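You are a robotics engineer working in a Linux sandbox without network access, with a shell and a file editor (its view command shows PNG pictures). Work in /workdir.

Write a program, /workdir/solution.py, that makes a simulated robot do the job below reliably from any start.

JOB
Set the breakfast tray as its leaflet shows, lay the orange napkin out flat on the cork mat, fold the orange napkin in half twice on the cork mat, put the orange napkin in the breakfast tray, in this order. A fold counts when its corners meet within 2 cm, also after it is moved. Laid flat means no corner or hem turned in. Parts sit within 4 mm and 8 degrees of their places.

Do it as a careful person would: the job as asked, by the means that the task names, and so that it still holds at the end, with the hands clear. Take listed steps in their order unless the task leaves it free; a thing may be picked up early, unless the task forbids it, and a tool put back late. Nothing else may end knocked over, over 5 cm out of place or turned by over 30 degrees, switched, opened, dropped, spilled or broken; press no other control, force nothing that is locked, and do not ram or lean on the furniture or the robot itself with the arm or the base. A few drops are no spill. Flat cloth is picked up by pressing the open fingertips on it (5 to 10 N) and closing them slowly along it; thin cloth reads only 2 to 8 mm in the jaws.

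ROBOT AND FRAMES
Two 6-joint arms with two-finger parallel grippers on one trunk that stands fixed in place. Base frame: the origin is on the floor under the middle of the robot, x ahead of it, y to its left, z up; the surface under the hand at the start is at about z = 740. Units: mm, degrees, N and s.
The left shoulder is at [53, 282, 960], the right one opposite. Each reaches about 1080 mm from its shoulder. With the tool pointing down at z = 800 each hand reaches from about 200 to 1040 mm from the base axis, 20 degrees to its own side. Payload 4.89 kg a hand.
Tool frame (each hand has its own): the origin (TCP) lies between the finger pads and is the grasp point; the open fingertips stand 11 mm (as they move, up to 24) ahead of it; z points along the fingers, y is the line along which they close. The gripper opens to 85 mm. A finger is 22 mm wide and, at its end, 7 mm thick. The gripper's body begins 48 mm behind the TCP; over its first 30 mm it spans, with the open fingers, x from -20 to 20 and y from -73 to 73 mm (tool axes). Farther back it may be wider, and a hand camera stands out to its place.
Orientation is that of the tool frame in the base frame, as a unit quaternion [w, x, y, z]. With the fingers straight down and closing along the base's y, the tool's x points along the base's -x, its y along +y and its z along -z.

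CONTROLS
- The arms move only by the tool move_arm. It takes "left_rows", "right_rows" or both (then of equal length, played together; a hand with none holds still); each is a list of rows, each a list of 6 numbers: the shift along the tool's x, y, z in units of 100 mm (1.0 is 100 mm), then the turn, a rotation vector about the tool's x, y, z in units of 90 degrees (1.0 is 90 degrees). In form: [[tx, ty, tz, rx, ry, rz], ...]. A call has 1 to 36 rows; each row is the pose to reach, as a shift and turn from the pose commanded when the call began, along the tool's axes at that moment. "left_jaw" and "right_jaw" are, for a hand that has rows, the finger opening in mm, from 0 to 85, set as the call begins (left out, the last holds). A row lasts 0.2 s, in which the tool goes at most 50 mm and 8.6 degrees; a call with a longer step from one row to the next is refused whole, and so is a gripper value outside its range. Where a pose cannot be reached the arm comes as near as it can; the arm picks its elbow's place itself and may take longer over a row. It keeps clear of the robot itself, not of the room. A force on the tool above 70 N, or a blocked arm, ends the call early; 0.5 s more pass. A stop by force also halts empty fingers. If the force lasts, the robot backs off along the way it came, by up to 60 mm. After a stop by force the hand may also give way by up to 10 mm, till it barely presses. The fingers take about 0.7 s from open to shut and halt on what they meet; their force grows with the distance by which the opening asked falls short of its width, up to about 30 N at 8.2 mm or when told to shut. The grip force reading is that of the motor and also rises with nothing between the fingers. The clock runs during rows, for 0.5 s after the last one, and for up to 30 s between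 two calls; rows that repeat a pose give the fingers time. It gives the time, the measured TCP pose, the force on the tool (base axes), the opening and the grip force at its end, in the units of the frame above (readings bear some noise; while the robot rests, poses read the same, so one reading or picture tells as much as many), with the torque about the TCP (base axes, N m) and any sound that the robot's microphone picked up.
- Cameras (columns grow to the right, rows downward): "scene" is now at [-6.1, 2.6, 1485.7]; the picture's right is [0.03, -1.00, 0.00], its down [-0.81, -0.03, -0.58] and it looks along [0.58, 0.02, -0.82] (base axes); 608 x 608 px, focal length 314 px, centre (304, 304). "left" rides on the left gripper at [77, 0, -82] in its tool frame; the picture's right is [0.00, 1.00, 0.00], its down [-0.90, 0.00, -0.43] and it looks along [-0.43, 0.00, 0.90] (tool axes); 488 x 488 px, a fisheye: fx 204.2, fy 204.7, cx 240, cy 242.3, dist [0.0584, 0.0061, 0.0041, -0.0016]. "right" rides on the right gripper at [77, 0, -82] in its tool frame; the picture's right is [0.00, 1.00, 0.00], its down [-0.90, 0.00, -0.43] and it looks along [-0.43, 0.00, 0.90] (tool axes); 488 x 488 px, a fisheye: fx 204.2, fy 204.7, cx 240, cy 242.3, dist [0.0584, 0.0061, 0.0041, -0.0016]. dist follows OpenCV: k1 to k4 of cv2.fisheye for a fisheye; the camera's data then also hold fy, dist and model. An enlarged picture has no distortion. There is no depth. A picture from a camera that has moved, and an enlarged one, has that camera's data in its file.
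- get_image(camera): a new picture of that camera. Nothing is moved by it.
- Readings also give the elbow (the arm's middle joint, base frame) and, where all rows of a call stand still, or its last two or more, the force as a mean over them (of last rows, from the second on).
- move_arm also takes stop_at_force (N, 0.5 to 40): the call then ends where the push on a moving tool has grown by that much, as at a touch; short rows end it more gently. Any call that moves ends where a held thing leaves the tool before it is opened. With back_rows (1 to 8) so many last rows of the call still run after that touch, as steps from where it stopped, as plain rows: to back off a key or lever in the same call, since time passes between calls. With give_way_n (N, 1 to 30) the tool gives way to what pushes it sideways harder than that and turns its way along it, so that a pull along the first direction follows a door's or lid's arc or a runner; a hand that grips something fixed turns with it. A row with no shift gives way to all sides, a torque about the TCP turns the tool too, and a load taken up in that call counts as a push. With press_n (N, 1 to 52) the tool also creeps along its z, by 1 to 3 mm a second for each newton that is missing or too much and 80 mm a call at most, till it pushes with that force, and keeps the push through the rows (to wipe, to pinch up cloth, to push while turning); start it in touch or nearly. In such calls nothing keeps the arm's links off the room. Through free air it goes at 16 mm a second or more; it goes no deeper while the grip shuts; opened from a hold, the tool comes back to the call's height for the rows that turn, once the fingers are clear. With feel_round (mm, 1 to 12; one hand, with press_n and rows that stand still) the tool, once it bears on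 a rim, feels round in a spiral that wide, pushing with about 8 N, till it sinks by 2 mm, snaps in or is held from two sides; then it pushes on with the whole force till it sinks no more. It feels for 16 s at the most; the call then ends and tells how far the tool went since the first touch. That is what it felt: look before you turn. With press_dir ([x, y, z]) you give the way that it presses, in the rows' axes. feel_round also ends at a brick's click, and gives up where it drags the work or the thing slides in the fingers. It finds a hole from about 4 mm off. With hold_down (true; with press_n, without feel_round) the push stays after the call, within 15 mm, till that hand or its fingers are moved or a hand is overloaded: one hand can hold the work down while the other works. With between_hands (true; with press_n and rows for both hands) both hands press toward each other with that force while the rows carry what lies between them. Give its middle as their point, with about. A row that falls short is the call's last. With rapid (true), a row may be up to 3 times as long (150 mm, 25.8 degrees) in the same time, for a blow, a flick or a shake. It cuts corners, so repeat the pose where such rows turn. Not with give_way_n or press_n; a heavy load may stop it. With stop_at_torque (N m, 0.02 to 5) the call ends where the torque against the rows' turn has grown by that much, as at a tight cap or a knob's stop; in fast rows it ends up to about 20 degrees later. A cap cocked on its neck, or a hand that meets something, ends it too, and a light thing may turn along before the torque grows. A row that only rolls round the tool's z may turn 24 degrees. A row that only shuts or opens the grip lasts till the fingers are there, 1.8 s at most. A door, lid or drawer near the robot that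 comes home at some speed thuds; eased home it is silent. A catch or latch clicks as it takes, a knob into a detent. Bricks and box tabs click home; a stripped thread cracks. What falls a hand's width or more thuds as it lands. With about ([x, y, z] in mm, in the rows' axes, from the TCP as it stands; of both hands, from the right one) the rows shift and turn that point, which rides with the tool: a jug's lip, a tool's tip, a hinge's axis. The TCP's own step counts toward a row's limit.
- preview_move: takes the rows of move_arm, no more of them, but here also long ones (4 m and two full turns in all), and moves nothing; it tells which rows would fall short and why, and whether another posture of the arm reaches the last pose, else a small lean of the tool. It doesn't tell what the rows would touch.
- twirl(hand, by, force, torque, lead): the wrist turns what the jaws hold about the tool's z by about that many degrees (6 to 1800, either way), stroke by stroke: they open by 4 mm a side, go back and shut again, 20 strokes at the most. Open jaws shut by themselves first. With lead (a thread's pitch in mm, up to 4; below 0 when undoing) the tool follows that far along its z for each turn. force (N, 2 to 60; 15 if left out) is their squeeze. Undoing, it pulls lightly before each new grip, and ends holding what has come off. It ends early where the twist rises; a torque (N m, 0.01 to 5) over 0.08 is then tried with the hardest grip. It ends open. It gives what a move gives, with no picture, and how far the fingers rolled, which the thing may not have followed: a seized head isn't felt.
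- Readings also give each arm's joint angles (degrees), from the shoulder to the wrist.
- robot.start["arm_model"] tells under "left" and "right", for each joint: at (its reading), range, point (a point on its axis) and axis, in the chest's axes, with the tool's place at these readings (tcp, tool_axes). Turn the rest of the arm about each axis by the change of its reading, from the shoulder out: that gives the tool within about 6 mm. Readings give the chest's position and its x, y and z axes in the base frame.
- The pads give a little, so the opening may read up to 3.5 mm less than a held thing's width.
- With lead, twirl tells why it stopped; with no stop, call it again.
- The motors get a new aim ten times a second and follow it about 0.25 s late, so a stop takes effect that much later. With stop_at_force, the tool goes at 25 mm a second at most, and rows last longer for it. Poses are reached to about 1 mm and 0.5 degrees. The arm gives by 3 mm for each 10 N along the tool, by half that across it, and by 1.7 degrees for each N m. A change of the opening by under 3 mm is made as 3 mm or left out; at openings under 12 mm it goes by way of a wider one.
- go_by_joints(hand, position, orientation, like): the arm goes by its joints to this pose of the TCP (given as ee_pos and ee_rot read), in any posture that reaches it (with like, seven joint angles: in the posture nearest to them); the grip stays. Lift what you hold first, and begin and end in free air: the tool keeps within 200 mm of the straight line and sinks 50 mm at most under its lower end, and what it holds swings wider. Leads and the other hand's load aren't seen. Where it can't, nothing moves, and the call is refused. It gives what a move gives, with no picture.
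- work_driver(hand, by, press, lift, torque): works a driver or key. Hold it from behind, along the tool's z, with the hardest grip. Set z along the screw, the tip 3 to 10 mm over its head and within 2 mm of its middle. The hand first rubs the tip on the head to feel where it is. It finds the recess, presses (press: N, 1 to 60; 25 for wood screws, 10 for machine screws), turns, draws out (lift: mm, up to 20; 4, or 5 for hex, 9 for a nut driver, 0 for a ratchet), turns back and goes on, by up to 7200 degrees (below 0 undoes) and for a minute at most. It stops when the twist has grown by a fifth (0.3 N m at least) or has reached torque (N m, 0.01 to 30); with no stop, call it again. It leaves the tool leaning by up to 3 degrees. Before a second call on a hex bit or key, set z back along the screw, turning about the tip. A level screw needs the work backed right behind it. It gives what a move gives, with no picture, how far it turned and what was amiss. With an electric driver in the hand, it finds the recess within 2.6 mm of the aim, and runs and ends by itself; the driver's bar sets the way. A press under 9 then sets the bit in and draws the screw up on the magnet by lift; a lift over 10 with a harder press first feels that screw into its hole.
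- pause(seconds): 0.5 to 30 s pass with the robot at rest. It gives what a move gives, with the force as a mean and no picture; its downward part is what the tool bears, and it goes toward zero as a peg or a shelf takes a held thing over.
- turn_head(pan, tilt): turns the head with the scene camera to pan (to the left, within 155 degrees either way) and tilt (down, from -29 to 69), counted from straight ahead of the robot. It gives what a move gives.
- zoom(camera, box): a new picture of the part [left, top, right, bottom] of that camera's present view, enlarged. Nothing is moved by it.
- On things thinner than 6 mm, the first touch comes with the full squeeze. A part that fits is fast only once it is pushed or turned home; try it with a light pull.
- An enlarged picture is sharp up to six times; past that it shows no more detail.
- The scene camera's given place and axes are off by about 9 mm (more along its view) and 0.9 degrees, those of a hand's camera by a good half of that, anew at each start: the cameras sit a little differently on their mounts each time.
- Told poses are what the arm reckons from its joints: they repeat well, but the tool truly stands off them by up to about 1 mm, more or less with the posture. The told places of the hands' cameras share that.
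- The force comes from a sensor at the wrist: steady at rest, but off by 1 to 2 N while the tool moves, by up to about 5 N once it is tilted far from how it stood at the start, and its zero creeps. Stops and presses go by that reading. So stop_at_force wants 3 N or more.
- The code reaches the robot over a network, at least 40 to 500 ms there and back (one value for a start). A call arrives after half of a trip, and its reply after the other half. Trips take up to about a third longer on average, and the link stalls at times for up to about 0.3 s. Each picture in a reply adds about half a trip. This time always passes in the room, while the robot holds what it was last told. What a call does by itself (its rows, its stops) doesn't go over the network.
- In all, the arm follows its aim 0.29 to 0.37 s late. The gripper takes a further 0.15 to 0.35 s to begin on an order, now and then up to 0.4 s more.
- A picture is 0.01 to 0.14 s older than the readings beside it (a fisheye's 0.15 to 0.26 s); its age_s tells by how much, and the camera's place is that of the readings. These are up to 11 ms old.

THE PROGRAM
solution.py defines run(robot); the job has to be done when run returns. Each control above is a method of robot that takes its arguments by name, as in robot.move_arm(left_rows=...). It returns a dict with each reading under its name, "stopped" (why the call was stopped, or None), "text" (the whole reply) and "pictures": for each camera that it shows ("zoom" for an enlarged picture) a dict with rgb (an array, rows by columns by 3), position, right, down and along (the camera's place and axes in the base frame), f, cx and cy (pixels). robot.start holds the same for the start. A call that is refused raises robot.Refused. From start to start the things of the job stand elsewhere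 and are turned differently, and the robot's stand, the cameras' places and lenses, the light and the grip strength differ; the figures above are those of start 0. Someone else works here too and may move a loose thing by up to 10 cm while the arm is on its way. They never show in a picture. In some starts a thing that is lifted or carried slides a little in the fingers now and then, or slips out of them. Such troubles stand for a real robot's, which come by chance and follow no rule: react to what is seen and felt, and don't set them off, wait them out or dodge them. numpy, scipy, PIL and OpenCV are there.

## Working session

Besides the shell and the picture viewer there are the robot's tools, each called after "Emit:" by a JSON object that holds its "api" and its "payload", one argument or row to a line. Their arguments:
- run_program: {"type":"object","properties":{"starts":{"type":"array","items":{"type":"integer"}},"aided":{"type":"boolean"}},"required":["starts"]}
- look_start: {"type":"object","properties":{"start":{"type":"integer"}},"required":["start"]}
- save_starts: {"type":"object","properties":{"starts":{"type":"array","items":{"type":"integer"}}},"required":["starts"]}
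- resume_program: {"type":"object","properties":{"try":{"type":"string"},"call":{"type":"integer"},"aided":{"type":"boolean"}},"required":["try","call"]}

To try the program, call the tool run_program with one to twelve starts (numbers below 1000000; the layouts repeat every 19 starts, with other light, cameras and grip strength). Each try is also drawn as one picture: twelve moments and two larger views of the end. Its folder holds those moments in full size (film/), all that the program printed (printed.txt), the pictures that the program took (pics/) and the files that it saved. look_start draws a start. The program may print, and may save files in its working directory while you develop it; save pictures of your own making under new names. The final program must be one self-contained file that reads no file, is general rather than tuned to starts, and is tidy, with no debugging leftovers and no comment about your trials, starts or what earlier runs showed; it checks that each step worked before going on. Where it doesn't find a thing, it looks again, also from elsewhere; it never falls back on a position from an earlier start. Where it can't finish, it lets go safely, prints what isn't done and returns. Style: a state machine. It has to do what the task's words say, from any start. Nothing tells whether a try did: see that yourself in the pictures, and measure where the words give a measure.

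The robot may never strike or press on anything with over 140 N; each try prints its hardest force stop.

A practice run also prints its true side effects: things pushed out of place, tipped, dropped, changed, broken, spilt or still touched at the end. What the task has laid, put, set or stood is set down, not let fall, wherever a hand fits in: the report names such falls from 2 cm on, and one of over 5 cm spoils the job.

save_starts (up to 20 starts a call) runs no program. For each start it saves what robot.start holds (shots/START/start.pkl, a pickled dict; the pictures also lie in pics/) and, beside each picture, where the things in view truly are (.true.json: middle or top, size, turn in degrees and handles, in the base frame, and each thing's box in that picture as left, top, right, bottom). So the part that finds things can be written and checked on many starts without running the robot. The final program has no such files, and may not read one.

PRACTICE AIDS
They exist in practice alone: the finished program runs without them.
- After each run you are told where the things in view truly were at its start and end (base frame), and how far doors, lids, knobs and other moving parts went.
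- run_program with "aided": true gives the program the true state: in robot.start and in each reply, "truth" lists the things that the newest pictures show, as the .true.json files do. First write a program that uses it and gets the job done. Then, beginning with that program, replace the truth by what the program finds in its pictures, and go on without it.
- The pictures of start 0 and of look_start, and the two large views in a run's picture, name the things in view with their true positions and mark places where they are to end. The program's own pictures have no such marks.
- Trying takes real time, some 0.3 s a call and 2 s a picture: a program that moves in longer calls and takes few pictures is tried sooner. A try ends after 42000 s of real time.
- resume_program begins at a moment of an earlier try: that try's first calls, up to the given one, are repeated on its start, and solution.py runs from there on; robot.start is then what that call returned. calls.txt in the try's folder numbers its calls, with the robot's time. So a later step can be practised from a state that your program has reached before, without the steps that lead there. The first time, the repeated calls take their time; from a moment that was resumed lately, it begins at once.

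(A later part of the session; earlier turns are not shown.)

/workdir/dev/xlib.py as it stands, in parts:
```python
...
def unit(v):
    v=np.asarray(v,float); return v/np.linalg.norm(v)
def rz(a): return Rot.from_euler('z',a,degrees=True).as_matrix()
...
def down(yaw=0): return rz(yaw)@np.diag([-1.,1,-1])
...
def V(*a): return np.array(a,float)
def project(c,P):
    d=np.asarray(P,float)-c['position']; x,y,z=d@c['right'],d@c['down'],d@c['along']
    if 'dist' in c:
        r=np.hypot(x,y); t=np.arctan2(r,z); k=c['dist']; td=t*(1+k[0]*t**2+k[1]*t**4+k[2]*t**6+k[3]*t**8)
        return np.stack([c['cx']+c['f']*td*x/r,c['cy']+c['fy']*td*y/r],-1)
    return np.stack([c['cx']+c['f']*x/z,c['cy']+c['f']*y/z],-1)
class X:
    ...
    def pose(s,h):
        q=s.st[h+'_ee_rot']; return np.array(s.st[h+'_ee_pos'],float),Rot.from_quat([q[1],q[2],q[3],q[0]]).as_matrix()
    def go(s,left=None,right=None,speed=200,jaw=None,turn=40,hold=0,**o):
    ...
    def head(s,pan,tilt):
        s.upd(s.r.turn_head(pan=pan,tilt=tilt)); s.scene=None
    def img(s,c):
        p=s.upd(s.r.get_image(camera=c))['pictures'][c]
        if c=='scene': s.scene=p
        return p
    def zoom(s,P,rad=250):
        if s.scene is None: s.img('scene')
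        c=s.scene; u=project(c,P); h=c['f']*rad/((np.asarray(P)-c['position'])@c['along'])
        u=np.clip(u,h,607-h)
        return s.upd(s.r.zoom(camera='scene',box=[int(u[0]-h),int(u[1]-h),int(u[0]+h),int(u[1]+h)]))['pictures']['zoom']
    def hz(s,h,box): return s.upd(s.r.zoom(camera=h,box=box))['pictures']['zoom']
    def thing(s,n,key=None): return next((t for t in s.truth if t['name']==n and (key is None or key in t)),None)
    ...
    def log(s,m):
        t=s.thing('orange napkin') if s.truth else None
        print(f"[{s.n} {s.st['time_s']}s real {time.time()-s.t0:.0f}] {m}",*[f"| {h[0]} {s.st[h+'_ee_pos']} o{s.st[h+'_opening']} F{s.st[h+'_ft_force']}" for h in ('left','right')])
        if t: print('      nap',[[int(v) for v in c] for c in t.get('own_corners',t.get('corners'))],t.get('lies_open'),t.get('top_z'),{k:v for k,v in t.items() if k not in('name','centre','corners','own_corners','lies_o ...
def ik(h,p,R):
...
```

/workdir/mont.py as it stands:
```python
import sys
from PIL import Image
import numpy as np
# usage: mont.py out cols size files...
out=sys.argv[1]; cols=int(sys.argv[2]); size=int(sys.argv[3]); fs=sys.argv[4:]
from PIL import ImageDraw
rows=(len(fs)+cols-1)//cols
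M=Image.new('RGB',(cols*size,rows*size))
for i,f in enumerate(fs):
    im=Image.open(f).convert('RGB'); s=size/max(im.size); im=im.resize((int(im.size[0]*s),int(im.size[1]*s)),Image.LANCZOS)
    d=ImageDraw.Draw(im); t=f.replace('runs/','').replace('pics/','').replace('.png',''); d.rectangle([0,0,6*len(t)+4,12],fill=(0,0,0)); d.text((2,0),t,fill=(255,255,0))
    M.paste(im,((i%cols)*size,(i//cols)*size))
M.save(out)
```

Emit:
{"api": "run_program", "payload": {
  "starts": [0,1,3,4,5,6,7,8],
  "aided": true
}}

```text
start 0: the program ran to its end; ended at 40 s after 19 calls; force stops 0; side effects: bt napkin is still touched; picture: runs/005_start0/film.png
truly, at the start (base frame, mm): egg cup middle [620.0, -327.0, 763.0], turned -99.0 degrees; boiled egg middle [646.0, -480.0, 767.0], turned 27.0 degrees; salt pot middle [620.0, -168.0, 768.0], turned 9.0 degrees; pepper pot middle [616.0, -104.0, 768.0], turned 99.0 degrees; little jam jar middle [578.0, -243.0, 762.0], turned 9.0 degrees; orange napkin middle [728.0, 420.0, 760.0], its own corners [[690.0, 433.0, 743.0], [741.0, 335.0, 743.0], [768.0, 535.0, 752.0], [696.0, 510.0, 740.0]], 22% lying open; cork mat top [763.0, 125.0, 743.0], turned -90.0 degrees; breakfast tray top [788.0, -220.0, 746.0], turned -90.0 degrees; egg ring middle [606.0, -402.0, 746.0], turned -90.0 degrees; breakfast tray middle [788.0, -260.0, 752.0], turned -90.0 degrees
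truly, at the end (base frame, mm): egg cup middle [620.0, -327.0, 763.0], turned -99.0 degrees; boiled egg middle [646.0, -480.0, 767.0], turned 27.0 degrees; salt pot middle [620.0, -168.0, 768.0], turned 9.0 degrees; pepper pot middle [616.0, -104.0, 768.0], turned 99.0 degrees; little jam jar middle [578.0, -243.0, 762.0], turned 9.0 degrees; orange napkin middle [704.0, 369.0, 750.0], its own corners [[785.0, 295.0, 772.0], [724.0, 555.0, 766.0], [780.0, 311.0, 744.0], [639.0, 194.0, 744.0]], 47% lying open; cork mat top [763.0, 125.0, 743.0], turned -90.0 degrees; breakfast tray top [788.0, -220.0, 746.0], turned -90.0 degrees; post holder middle [748.0, 870.0, 752.0], turned -90.0 degrees; rack post middle [713.0, 870.0, 872.0], turned -90.0 degrees; egg ring middle [606.0, -402.0, 746.0], turned -90.0 degrees; rack post middle [783.0, 870.0, 872.0], turned -90.0 degrees; rack post middle [643.0, 870.0, 872.0], turned -90.0 degrees; rack post middle [853.0, 870.0, 872.0], turned -90.0 degrees; breakfast tray middle [788.0, -260.0, 752.0], turned -90.0 degrees

start 1: the program ran to its end; ended at 41 s after 19 calls; force stops 0; side effects: none; picture: runs/005_start1/film.png
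truly, at the start (base frame, mm): egg cup middle [499.0, -271.0, 763.0], turned -81.0 degrees; boiled egg middle [517.0, -383.0, 771.0], turned -94.0 degrees; salt pot middle [513.0, -181.0, 768.0], turned -163.0 degrees; pepper pot middle [530.0, -61.0, 768.0], turned -5.0 degrees; little jam jar middle [514.0, -457.0, 762.0], turned 66.0 degrees; orange napkin middle [657.0, 454.0, 758.0], its own corners [[615.0, 467.0, 745.0], [640.0, 379.0, 741.0], [657.0, 536.0, 756.0], [644.0, 545.0, 741.0]], 20% lying open; cork mat top [663.0, 175.0, 743.0], turned -90.0 degrees; breakfast tray top [688.0, -170.0, 746.0], turned -90.0 degrees; breakfast tray middle [688.0, -210.0, 752.0], turned -90.0 degrees; breakfast tray leaflet middle [981.0, -174.0, 873.0], turned -92.0 degrees; egg ring middle [517.0, -383.0, 746.0], turned -94.0 degrees
truly, at the end (base frame, mm): egg cup middle [499.0, -271.0, 763.0], turned -81.0 degrees; boiled egg middle [517.0, -383.0, 771.0], turned -94.0 degrees; salt pot middle [513.0, -181.0, 768.0], turned -163.0 degrees; pepper pot middle [530.0, -61.0, 768.0], turned -5.0 degrees; little jam jar middle [514.0, -457.0, 762.0], turned 66.0 degrees; orange napkin middle [655.0, 460.0, 755.0], its own corners [[603.0, 458.0, 741.0], [644.0, 381.0, 741.0], [660.0, 540.0, 751.0], [649.0, 548.0, 741.0]], 22% lying open; cork mat top [663.0, 175.0, 743.0], turned -90.0 degrees; breakfast tray top [688.0, -170.0, 746.0], turned -90.0 degrees; egg ring middle [517.0, -383.0, 746.0], turned -94.0 degrees; post holder middle [648.0, 920.0, 752.0], turned -90.0 degrees; rack post middle [613.0, 920.0, 872.0], turned -90.0 degrees; rack post middle [683.0, 920.0, 872.0], turned -90.0 degrees; rack post middle [543.0, 920.0, 872.0], turned -90.0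 degrees; rack post middle [753.0, 920.0, 872.0], turned -90.0 degrees; breakfast tray middle [688.0, -210.0, 752.0], turned -90.0 degrees

start 3: the program ran to its end; ended at 38 s after 19 calls; force stops 0; side effects: bt napkin is still touched; picture: runs/005_start3/film.png
truly, at the start (base frame, mm): egg cup middle [571.0, -322.0, 763.0], turned 68.0 degrees; boiled egg middle [647.0, -475.0, 771.0], turned -109.0 degrees; salt pot middle [564.0, -122.0, 768.0], turned -96.0 degrees; pepper pot middle [552.0, -205.0, 768.0], turned -65.0 degrees; little jam jar middle [554.0, -532.0, 762.0], turned -89.0 degrees; orange napkin middle [789.0, 429.0, 760.0], its own corners [[772.0, 451.0, 741.0], [758.0, 347.0, 742.0], [908.0, 485.0, 741.0], [837.0, 514.0, 741.0]], 26% lying open; cork mat top [713.0, 125.0, 743.0], turned -90.0 degrees; breakfast tray top [738.0, -220.0, 746.0], turned -90.0 degrees; breakfast tray middle [738.0, -260.0, 752.0], turned -90.0 degrees; egg ring middle [647.0, -475.0, 746.0], turned -109.0 degrees; breakfast tray leaflet middle [1030.0, -212.0, 873.0], turned -92.0 degrees
truly, at the end (base frame, mm): egg cup middle [571.0, -322.0, 763.0], turned 68.0 degrees; boiled egg middle [647.0, -475.0, 771.0], turned -109.0 degrees; salt pot middle [564.0, -122.0, 768.0], turned -96.0 degrees; pepper pot middle [552.0, -205.0, 768.0], turned -65.0 degrees; little jam jar middle [554.0, -532.0, 762.0], turned -89.0 degrees; orange napkin middle [661.0, 376.0, 748.0], its own corners [[666.0, 305.0, 761.0], [671.0, 553.0, 767.0], [729.0, 400.0, 742.0], [624.0, 203.0, 744.0]], 61% lying open; cork mat top [713.0, 125.0, 743.0], turned -90.0 degrees; breakfast tray top [738.0, -220.0, 746.0], turned -90.0 degrees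; post holder middle [698.0, 870.0, 752.0], turned -90.0 degrees; rack post middle [663.0, 870.0, 872.0], turned -90.0 degrees; rack post middle [733.0, 870.0, 872.0], turned -90.0 degrees; rack post middle [593.0, 870.0, 872.0], turned -90.0 degrees; rack post middle [803.0, 870.0, 872.0], turned -90.0 degrees; egg ring middle [647.0, -475.0, 746.0], turned -109.0 degrees; breakfast tray middle [738.0, -260.0, 752.0], turned -90.0 degrees

start 4: the program ran to its end; ended at 47 s after 19 calls; force stops 0; side effects: bt napkin is still touched; picture: runs/005_start4/film.png
truly, at the start (base frame, mm): egg cup middle [506.0, -329.0, 763.0], turned -80.0 degrees; boiled egg middle [517.0, -405.0, 771.0], turned -71.0 degrees; salt pot middle [478.0, -104.0, 768.0], turned 72.0 degrees; pepper pot middle [605.0, -482.0, 768.0], turned 123.0 degrees; little jam jar middle [509.0, -222.0, 762.0], turned -91.0 degrees; orange napkin middle [658.0, 467.0, 762.0], its own corners [[655.0, 504.0, 741.0], [620.0, 389.0, 741.0], [645.0, 458.0, 795.0], [721.0, 575.0, 741.0]], 23% lying open; cork mat top [663.0, 125.0, 743.0], turned -90.0 degrees; breakfast tray top [688.0, -220.0, 746.0], turned -90.0 degrees; egg ring middle [517.0, -405.0, 746.0], turned -71.0 degrees; breakfast tray middle [688.0, -260.0, 752.0], turned -90.0 degrees
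truly, at the end (base frame, mm): egg cup middle [506.0, -329.0, 763.0], turned -80.0 degrees; boiled egg middle [517.0, -405.0, 771.0], turned -71.0 degrees; salt pot middle [478.0, -104.0, 768.0], turned 72.0 degrees; pepper pot middle [605.0, -482.0, 768.0], turned 123.0 degrees; little jam jar middle [509.0, -222.0, 762.0], turned -91.0 degrees; orange napkin middle [616.0, 487.0, 751.0], its own corners [[637.0, 350.0, 755.0], [630.0, 528.0, 752.0], [625.0, 545.0, 779.0], [724.0, 394.0, 744.0]], 34% lying open; cork mat top [663.0, 125.0, 743.0], turned -90.0 degrees; breakfast tray top [688.0, -220.0, 746.0], turned -90.0 degrees; egg ring middle [517.0, -405.0, 746.0], turned -71.0 degrees; post holder middle [648.0, 870.0, 752.0], turned -90.0 degrees; rack post middle [613.0, 870.0, 872.0], turned -90.0 degrees; rack post middle [683.0, 870.0, 872.0], turned -90.0 degrees; rack post middle [753.0, 870.0, 872.0], turned -90.0 degrees; breakfast tray middle [688.0, -260.0, 752.0], turned -90.0 degrees

start 5: the program ran to its end; ended at 38 s after 19 calls; force stops 0; side effects: bt napkin is still touched; picture: runs/005_start5/film.png
truly, at the start (base frame, mm): egg cup middle [664.0, -596.0, 763.0], turned -92.0 degrees; boiled egg middle [548.0, -504.0, 771.0], turned -95.0 degrees; salt pot middle [573.0, -223.0, 768.0], turned 11.0 degrees; pepper pot middle [561.0, -445.0, 768.0], turned 94.0 degrees; little jam jar middle [560.0, -346.0, 762.0], turned -82.0 degrees; orange napkin middle [692.0, 333.0, 762.0], its own corners [[673.0, 370.0, 742.0], [653.0, 260.0, 742.0], [642.0, 349.0, 786.0], [725.0, 424.0, 741.0]], 18% lying open; cork mat top [713.0, 25.0, 743.0], turned -90.0 degrees; breakfast tray top [738.0, -320.0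, 746.0], turned -90.0 degrees; egg ring middle [548.0, -504.0, 746.0], turned -95.0 degrees; breakfast tray middle [738.0, -360.0, 752.0], turned -90.0 degrees
truly, at the end (base frame, mm): egg cup middle [664.0, -596.0, 763.0], turned -92.0 degrees; boiled egg middle [548.0, -504.0, 771.0], turned -95.0 degrees; salt pot middle [573.0, -223.0, 768.0], turned 11.0 degrees; pepper pot middle [561.0, -445.0, 768.0], turned 94.0 degrees; little jam jar middle [560.0, -346.0, 762.0], turned -82.0 degrees; orange napkin middle [686.0, 264.0, 747.0], its own corners [[671.0, 451.0, 759.0], [700.0, 189.0, 756.0], [666.0, 96.0, 746.0], [693.0, 203.0, 747.0]], 43% lying open; cork mat top [713.0, 25.0, 743.0], turned -90.0 degrees; breakfast tray top [738.0, -320.0, 746.0], turned -90.0 degrees; post holder middle [698.0, 770.0, 752.0], turned -90.0 degrees; rack post middle [663.0, 770.0, 872.0], turned -90.0 degrees; rack post middle [733.0, 770.0, 872.0], turned -90.0 degrees; rack post middle [593.0, 770.0, 872.0], turned -90.0 degrees; egg ring middle [548.0, -504.0, 746.0], turned -95.0 degrees; rack post middle [803.0, 770.0, 872.0], turned -90.0 degrees; breakfast tray middle [738.0, -360.0, 752.0], turned -90.0 degrees

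start 6: the program ran to its end; ended at 41 s after 19 calls; force stops 0; side effects: bt napkin is still touched; picture: runs/005_start6/film.png
truly, at the start (base frame, mm): egg cup middle [621.0, -342.0, 763.0], turned 27.0 degrees; boiled egg middle [601.0, -432.0, 771.0], turned -120.0 degrees; salt pot middle [612.0, -111.0, 768.0], turned -59.0 degrees; pepper pot middle [629.0, -175.0, 768.0], turned 30.0 degrees; little jam jar middle [602.0, -254.0, 762.0], turned -90.0 degrees; orange napkin middle [739.0, 422.0, 762.0], its own corners [[727.0, 463.0, 741.0], [718.0, 347.0, 740.0], [724.0, 442.0, 770.0], [795.0, 525.0, 741.0]], 20% lying open; cork mat top [763.0, 125.0, 743.0], turned -90.0 degrees; breakfast tray top [788.0, -220.0, 746.0], turned -90.0 degrees; egg ring middle [601.0, -432.0, 746.0], turned -120.0 degrees; breakfast tray middle [788.0, -260.0, 752.0], turned -90.0 degrees
truly, at the end (base frame, mm): egg cup middle [621.0, -342.0, 763.0], turned 27.0 degrees; boiled egg middle [601.0, -432.0, 771.0], turned -120.0 degrees; salt pot middle [612.0, -111.0, 768.0], turned -59.0 degrees; pepper pot middle [629.0, -175.0, 768.0], turned 30.0 degrees; little jam jar middle [602.0, -254.0, 762.0], turned -90.0 degrees; orange napkin middle [712.0, 490.0, 749.0], its own corners [[714.0, 540.0, 760.0], [730.0, 537.0, 772.0], [798.0, 382.0, 742.0], [673.0, 383.0, 741.0]], 30% lying open; cork mat top [763.0, 125.0, 743.0], turned -90.0 degrees; breakfast tray top [788.0, -220.0, 746.0], turned -90.0 degrees; post holder middle [748.0, 870.0, 752.0], turned -90.0 degrees; rack post middle [713.0, 870.0, 872.0], turned -90.0 degrees; egg ring middle [601.0, -432.0, 746.0], turned -120.0 degrees; rack post middle [783.0, 870.0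, 872.0], turned -90.0 degrees; rack post middle [643.0, 870.0, 872.0], turned -90.0 degrees; rack post middle [853.0, 870.0, 872.0], turned -90.0 degrees; breakfast tray middle [788.0, -260.0, 752.0], turned -90.0 degrees

start 7: the program ran to its end; ended at 41 s after 19 calls; force stops 0; side effects: bt napkin is still touched; picture: runs/005_start7/film.png
truly, at the start (base frame, mm): egg cup middle [556.0, -425.0, 763.0], turned -90.0 degrees; boiled egg middle [548.0, -316.0, 767.0], turned 102.0 degrees; salt pot middle [523.0, -228.0, 768.0], turned -170.0 degrees; pepper pot middle [577.0, -231.0, 768.0], turned 34.0 degrees; little jam jar middle [612.0, -629.0, 762.0], turned -178.0 degrees; orange napkin middle [715.0, 349.0, 760.0], its own corners [[705.0, 367.0, 741.0], [676.0, 255.0, 743.0], [681.0, 328.0, 787.0], [772.0, 451.0, 741.0]], 22% lying open; cork mat top [713.0, 25.0, 743.0], turned -90.0 degrees; breakfast tray top [738.0, -320.0, 746.0], turned -90.0 degrees; egg ring middle [556.0, -502.0, 746.0], turned -90.0 degrees; breakfast tray middle [738.0, -360.0, 752.0], turned -90.0 degrees
truly, at the end (base frame, mm): egg cup middle [556.0, -425.0, 763.0], turned -90.0 degrees; boiled egg middle [548.0, -316.0, 767.0], turned 102.0 degrees; salt pot middle [523.0, -228.0, 768.0], turned -170.0 degrees; pepper pot middle [577.0, -231.0, 768.0], turned 34.0 degrees; little jam jar middle [612.0, -629.0, 762.0], turned -178.0 degrees; orange napkin middle [700.0, 277.0, 749.0], its own corners [[530.0, 226.0, 741.0], [669.0, 456.0, 777.0], [654.0, 273.0, 741.0], [778.0, 90.0, 744.0]], 68% lying open; cork mat top [713.0, 25.0, 743.0], turned -90.0 degrees; breakfast tray top [738.0, -320.0, 746.0], turned -90.0 degrees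; post holder middle [698.0, 770.0, 752.0], turned -90.0 degrees; rack post middle [663.0, 770.0, 872.0], turned -90.0 degrees; rack post middle [733.0, 770.0, 872.0], turned -90.0 degrees; rack post middle [593.0, 770.0, 872.0], turned -90.0 degrees; egg ring middle [556.0, -502.0, 746.0], turned -90.0 degrees; rack post middle [803.0, 770.0, 872.0], turned -90.0 degrees; breakfast tray middle [738.0, -360.0, 752.0], turned -90.0 degrees

start 8: the program ran to its end; ended at 36 s after 19 calls; force stops 0; side effects: bt napkin is still touched; picture: runs/005_start8/film.png
truly, at the start (base frame, mm): egg cup middle [520.0, -323.0, 763.0], turned -87.0 degrees; boiled egg middle [601.0, -479.0, 767.0], turned 123.0 degrees; salt pot middle [511.0, -108.0, 768.0], turned 157.0 degrees; pepper pot middle [503.0, -186.0, 768.0], turned -158.0 degrees; little jam jar middle [469.0, -261.0, 762.0], turned 178.0 degrees; orange napkin middle [660.0, 465.0, 761.0], its own corners [[627.0, 489.0, 742.0], [660.0, 382.0, 741.0], [742.0, 443.0, 750.0], [662.0, 570.0, 741.0]], 22% lying open; cork mat top [663.0, 125.0, 743.0], turned -90.0 degrees; breakfast tray top [688.0, -220.0, 746.0], turned -90.0 degrees; egg ring middle [506.0, -402.0, 746.0], turned -90.0 degrees; breakfast tray middle [688.0, -260.0, 752.0], turned -90.0 degrees
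truly, at the end (base frame, mm): egg cup middle [520.0, -323.0, 763.0], turned -87.0 degrees; boiled egg middle [601.0, -479.0, 767.0], turned 123.0 degrees; salt pot middle [511.0, -108.0, 768.0], turned 157.0 degrees; pepper pot middle [503.0, -186.0, 768.0], turned -158.0 degrees; little jam jar middle [469.0, -261.0, 762.0], turned 178.0 degrees; orange napkin middle [652.0, 381.0, 748.0], its own corners [[619.0, 305.0, 745.0], [618.0, 536.0, 770.0], [670.0, 316.0, 744.0], [683.0, 203.0, 757.0]], 47% lying open; cork mat top [663.0, 125.0, 743.0], turned -90.0 degrees; breakfast tray top [688.0, -220.0, 746.0], turned -90.0 degrees; egg ring middle [506.0, -402.0, 746.0], turned -90.0 degrees; post holder middle [648.0, 870.0, 752.0], turned -90.0 degrees; rack post middle [613.0, 870.0, 872.0], turned -90.0 degrees; rack post middle [683.0, 870.0, 872.0], turned -90.0 degrees; rack post middle [543.0, 870.0, 872.0], turned -90.0 degrees; rack post middle [753.0, 870.0, 872.0], turned -90.0 degrees; breakfast tray middle [688.0, -260.0, 752.0], turned -90.0 degrees
```

```bash
cd /workdir; for d in runs/005*; do echo $d; grep -E "variant|tip|closed|STOP" $d/log.txt | cut -c1-110; tail -4 $d/log.txt | cut -c1-110; done; python3 mont.py pics/m.png 8 250 runs/005*/pics/*zoom.png
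```

```text
runs/005_start0
variant 0 8 36
tip [783. 188. 744.] [-0.6  0.8  0. ] [795. 201. 746.]
[14 32.5s real 167] closed | l [790.3, 207.7, 768.4] o1.7 F[0.4, 0.8, 5.6] | r [499.8, -349.9, 1050.2] o45.1 F
[17 35.6s real 189] pic | l [722.8, 132.9, 1216.1] o1.7 F[-0.3, -0.6, -0.9] | r [500.1, -349.8, 1050.0] o45.1 
      nap [[764, 117, 946], [722, 132, 1197], [769, 165, 916], [652, 145, 811]] 0.15 1199.0 {}
[18 40.0s real 212] laid | l [724.9, 556.1, 786.0] o1.7 F[-0.2, -0.4, -0.7] | r [499.9, -349.9, 1050.1] o45.1 
      nap [[785, 295, 772], [724, 555, 766], [779, 311, 744], [640, 194, 744]] 0.47 773.0 {}
runs/005_start1
variant 1 15 40
tip [611. 352. 744.] [0.1 1.  0. ] [641. 379. 742.]
[14 31.4s real 103] closed | l [643.8, 394.4, 766.1] o0.0 F[0.7, 0.8, 6.6] | r [499.8, -349.8, 1050.0] o45.3 F
STOPPED stopped in row 3 (left hand): the held thing left the tool; the commanded pose is now the measured one
[17 33.6s real 118] pic | l [642.4, 394.1, 888.0] o0.0 F[-0.1, 0.0, -0.4] | r [500.2, -349.6, 1049.9] o45.3 F[
      nap [[603, 458, 741], [644, 381, 741], [660, 540, 751], [649, 548, 741]] 0.22 794.0 {}
[18 39.8s real 129] laid | l [622.4, 604.6, 785.5] o0.0 F[-0.4, -1.0, 0.2] | r [499.8, -349.8, 1050.0] o45.3 F
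      nap [[603, 458, 741], [644, 381, 741], [660, 540, 751], [649, 548, 741]] 0.22 794.0 {}
runs/005_start3
variant 0 15 40
tip [692. 192. 744.] [-0.2  1.   0. ] [687. 199. 744.]
[14 30.9s real 166] closed | l [685.8, 214.8, 768.0] o2.0 F[-0.4, 3.1, 6.4] | r [499.9, -349.5, 1049.8] o45.2 
[17 33.9s real 186] pic | l [672.7, 138.6, 1217.6] o2.0 F[-0.2, 0.6, -1.0] | r [500.0, -349.5, 1049.7] o45.2 F
      nap [[712, 122, 967], [670, 139, 1203], [747, 192, 955], [626, 153, 816]] 0.15 1207.0 {}
[18 38.1s real 210] laid | l [674.6, 552.7, 782.8] o2.0 F[-0.3, 0.3, 0.2] | r [500.1, -349.4, 1049.7] o45.2 F[
      nap [[666, 305, 761], [672, 553, 767], [729, 400, 742], [624, 202, 743]] 0.61 776.0 {}
runs/005_start4
variant 1 22 50
tip [684. 234. 744.] [-0.2  1.   0. ] [671. 235. 750.]
[14 38.2s real 201] closed | l [667.1, 256.8, 769.9] o3.6 F[1.2, 0.5, 6.9] | r [499.6, -349.8, 1049.8] o45.2 F
[17 41.9s real 238] pic | l [624.3, 136.6, 1217.5] o3.2 F[0.6, 0.5, -0.2] | r [499.9, -349.8, 1049.7] o45.2 F[
      nap [[656, 163, 964], [629, 111, 1187], [627, 128, 1213], [656, 166, 965]] 0.11 1220.0 {}
[18 46.7s real 274] laid | l [622.7, 553.7, 783.1] o3.2 F[0.3, -0.3, 0.2] | r [499.8, -349.8, 1049.8] o45.2 F[
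      nap [[637, 350, 756], [630, 529, 752], [625, 545, 779], [724, 394, 744]] 0.34 786.0 {}
runs/005_start5
variant 0 8 36
tip [839. 125. 744.] [-0.6  0.8  0. ] [824. 123. 744.]
[14 30.1s real 135] closed | l [819.9, 129.6, 768.0] o1.6 F[-0.4, 1.1, 7.4] | r [499.9, -350.2, 1050.5] o45.2 
[17 33.4s real 159] pic | l [674.3, 34.7, 1218.0] o1.6 F[0.3, -0.4, 0.0] | r [500.2, -350.2, 1050.3] o45.2 F[-
      nap [[671, 32, 1193], [709, -17, 924], [640, 94, 806], [685, -22, 940]] 0.11 1201.0 {}
[18 37.7s real 183] laid | l [673.9, 453.5, 783.8] o1.6 F[-0.2, -0.1, 0.2] | r [500.0, -350.4, 1050.4] o45.2 F
      nap [[671, 451, 759], [700, 188, 756], [666, 96, 746], [693, 202, 747]] 0.43 767.0 {}
runs/005_start6
variant 1 15 40
tip [806. 254. 744.] [-0.3  0.9  0. ] [780. 233. 754.]
[14 32.6s real 175] closed | l [775.3, 247.2, 770.5] o2.5 F[0.2, 0.1, 7.2] | r [499.9, -350.1, 1050.3] o45.4 F
[17 35.8s real 203] pic | l [724.1, 134.5, 1216.6] o2.5 F[-0.4, 0.1, -0.4] | r [500.2, -350.0, 1050.1] o45.4 F
      nap [[726, 122, 1176], [731, 118, 1205], [811, 173, 990], [671, 179, 964]] 0.1 1220.0 {}
[18 40.7s real 239] laid | l [723.4, 554.1, 784.1] o2.5 F[0.0, -0.1, 0.5] | r [500.0, -350.1, 1050.2] o45.4 F[
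      nap [[714, 540, 760], [730, 537, 772], [798, 382, 742], [673, 383, 741]] 0.3 786.0 {}
runs/005_start7
variant 0 15 40
tip [712.  81. 744.] [-0.2  1.   0. ] [694.  81. 754.]
[14 32.5s real 160] closed | l [692.2, 96.0, 768.0] o1.7 F[0.4, 1.8, 8.1] | r [499.8, -349.6, 1049.9] o45.1 F[
[17 35.7s real 180] pic | l [672.0, 33.6, 1216.8] o1.7 F[0.5, 0.5, -0.6] | r [500.0, -349.5, 1049.8] o45.1 F[0
      nap [[669, -3, 930], [669, 33, 1208], [704, 105, 952], [686, 15, 812]] 0.14 1208.0 {}
[18 40.1s real 203] laid | l [672.4, 456.4, 785.6] o1.7 F[0.1, -0.1, 0.3] | r [500.2, -349.5, 1049.9] o45.1 F[
      nap [[530, 226, 741], [669, 456, 777], [654, 273, 741], [778, 90, 744]] 0.68 777.0 {}
runs/005_start8
variant 1 22 50
tip [587. 220. 744.] [0.3 0.9 0. ] [575. 211. 744.]
[14 29.4s real 141] closed | l [584.0, 231.2, 769.0] o1.7 F[-1.0, 0.2, 8.0] | r [499.5, -350.0, 1050.1] o45.1 
[17 32.4s real 163] pic | l [621.2, 135.7, 1216.8] o1.7 F[0.7, -0.5, -1.0] | r [499.7, -349.9, 1050.0] o45.1 F
      nap [[575, 124, 935], [616, 119, 1205], [627, 104, 931], [646, 207, 817]] 0.17 1205.0 {}
[18 36.4s real 187] laid | l [624.1, 553.3, 782.4] o1.7 F[0.0, -0.7, -0.7] | r [499.7, -349.9, 1050.0] o45.1 F
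      nap [[619, 304, 745], [618, 536, 770], [670, 316, 744], [683, 203, 757]] 0.47 770.0 {}
```

View /workdir/pics/m.png

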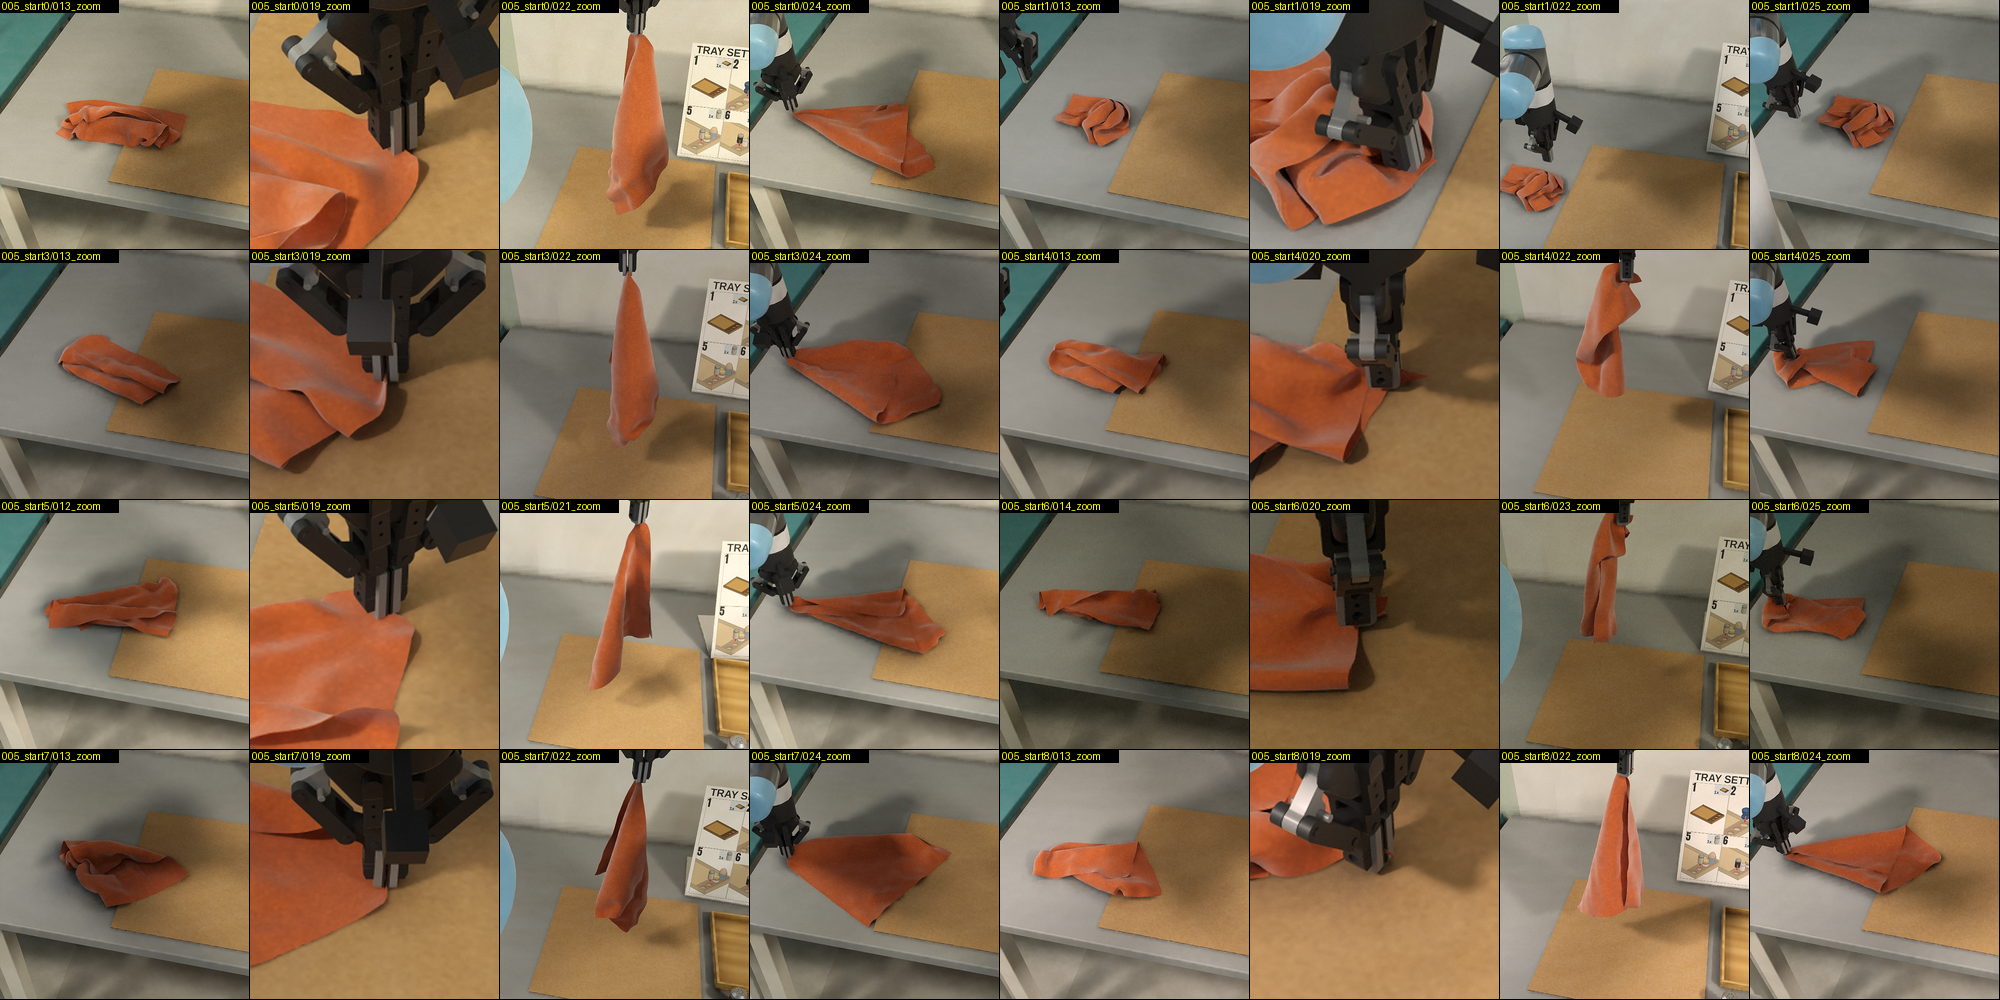

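```bash
cd /workdir
cd dev; cat >> xlib.py <<'EOF'
def handcam(x,h):
    c=dict(x.r.start['pictures'][h]); p,R=x.pose(h)
    c.update(position=p+R@V(77,0,-82),right=R@V(0,1,0),down=R@V(-.903,0,-.429),along=R@V(-.429,0,.903)); return c
def hzoom(x,h,P,rad):
    c=handcam(x,h); a=np.linspace(0,6.28,16); u=project(c,P+rad*np.stack([np.cos(a),np.sin(a),0*a],1))
    lo=np.clip(u.min(0),0,487); hi=np.clip(u.max(0),0,487)
    return x.hz(h,[int(lo[0]),int(lo[1]),int(hi[0]),int(hi[1])])
EOF
cat > e4.py <<'EOF'
import pickle
def run(robot):
    x=X(robot); D={}
    mat=V(*x.thing('cork mat')['top']); tr=x.thing('breakfast tray','centre'); tray=V(*tr['centre']); Y=tr['yaw']+90
    T={t['name']:t for t in x.truth if 'centre' in t}; D['truth']=x.truth
    pan=x.st['head pan, tilt'][0]
    park={h:(V(60,s*420,1120)+rz(pan*1.5+s*22)@V(430,0,0),down(pan*1.5+s*40)) for h,s in (('left',1),('right',-1))}
    x.go(**{h:[(V(*x.pose(h)[0][:2],1120),None),park[h]] for h in park},speed=240)
    x.head(pan,48); D['scene']=x.img('scene')
    u=rz(Y)@V(1,0,0); v=rz(Y)@V(0,1,0)
    D['both']=x.zoom((mat+tray)/2,430); D['tray']=x.zoom(tray-u*90-v*50,280); D['nap']=x.zoom(mat+v*130,380)
    for i,(dy,c) in enumerate(((0,tray-u*60+v*60),(90,tray-u*60+v*100),(-90,tray-u*100-v*30))):
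        R=down(Y+dy); p=V(c[0],c[1],1050)-R@V(77,0,0)
        while ik('right',p,R) is None or ik('right',p,R)[2]<15: p=p-10*unit(V(p[0]-60,p[1]+420,0))
        x.go(right=[(None,down(Y)),(p,R)] if i==2 else (p,R),speed=240,hold=1); x.log('view')
        D['cal%d'%i]=hzoom(x,'right',tray-u*40,230); D['fish%d'%i]=x.img('right')
    for n in ('egg cup','boiled egg','little jam jar','salt pot','pepper pot'):
        c=V(*T[n]['centre'])
        x.go(right=(V(c[0],c[1],850),down(Y)),speed=240,jaw=70,hold=1); x.log(n)
        D[n]=hzoom(x,'right',c,55)
    D['end']=x.truth
    pickle.dump(D,open('data.pkl','wb'))
EOF
../mk xlib.py e4.py
```

```text
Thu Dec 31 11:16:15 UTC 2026
```

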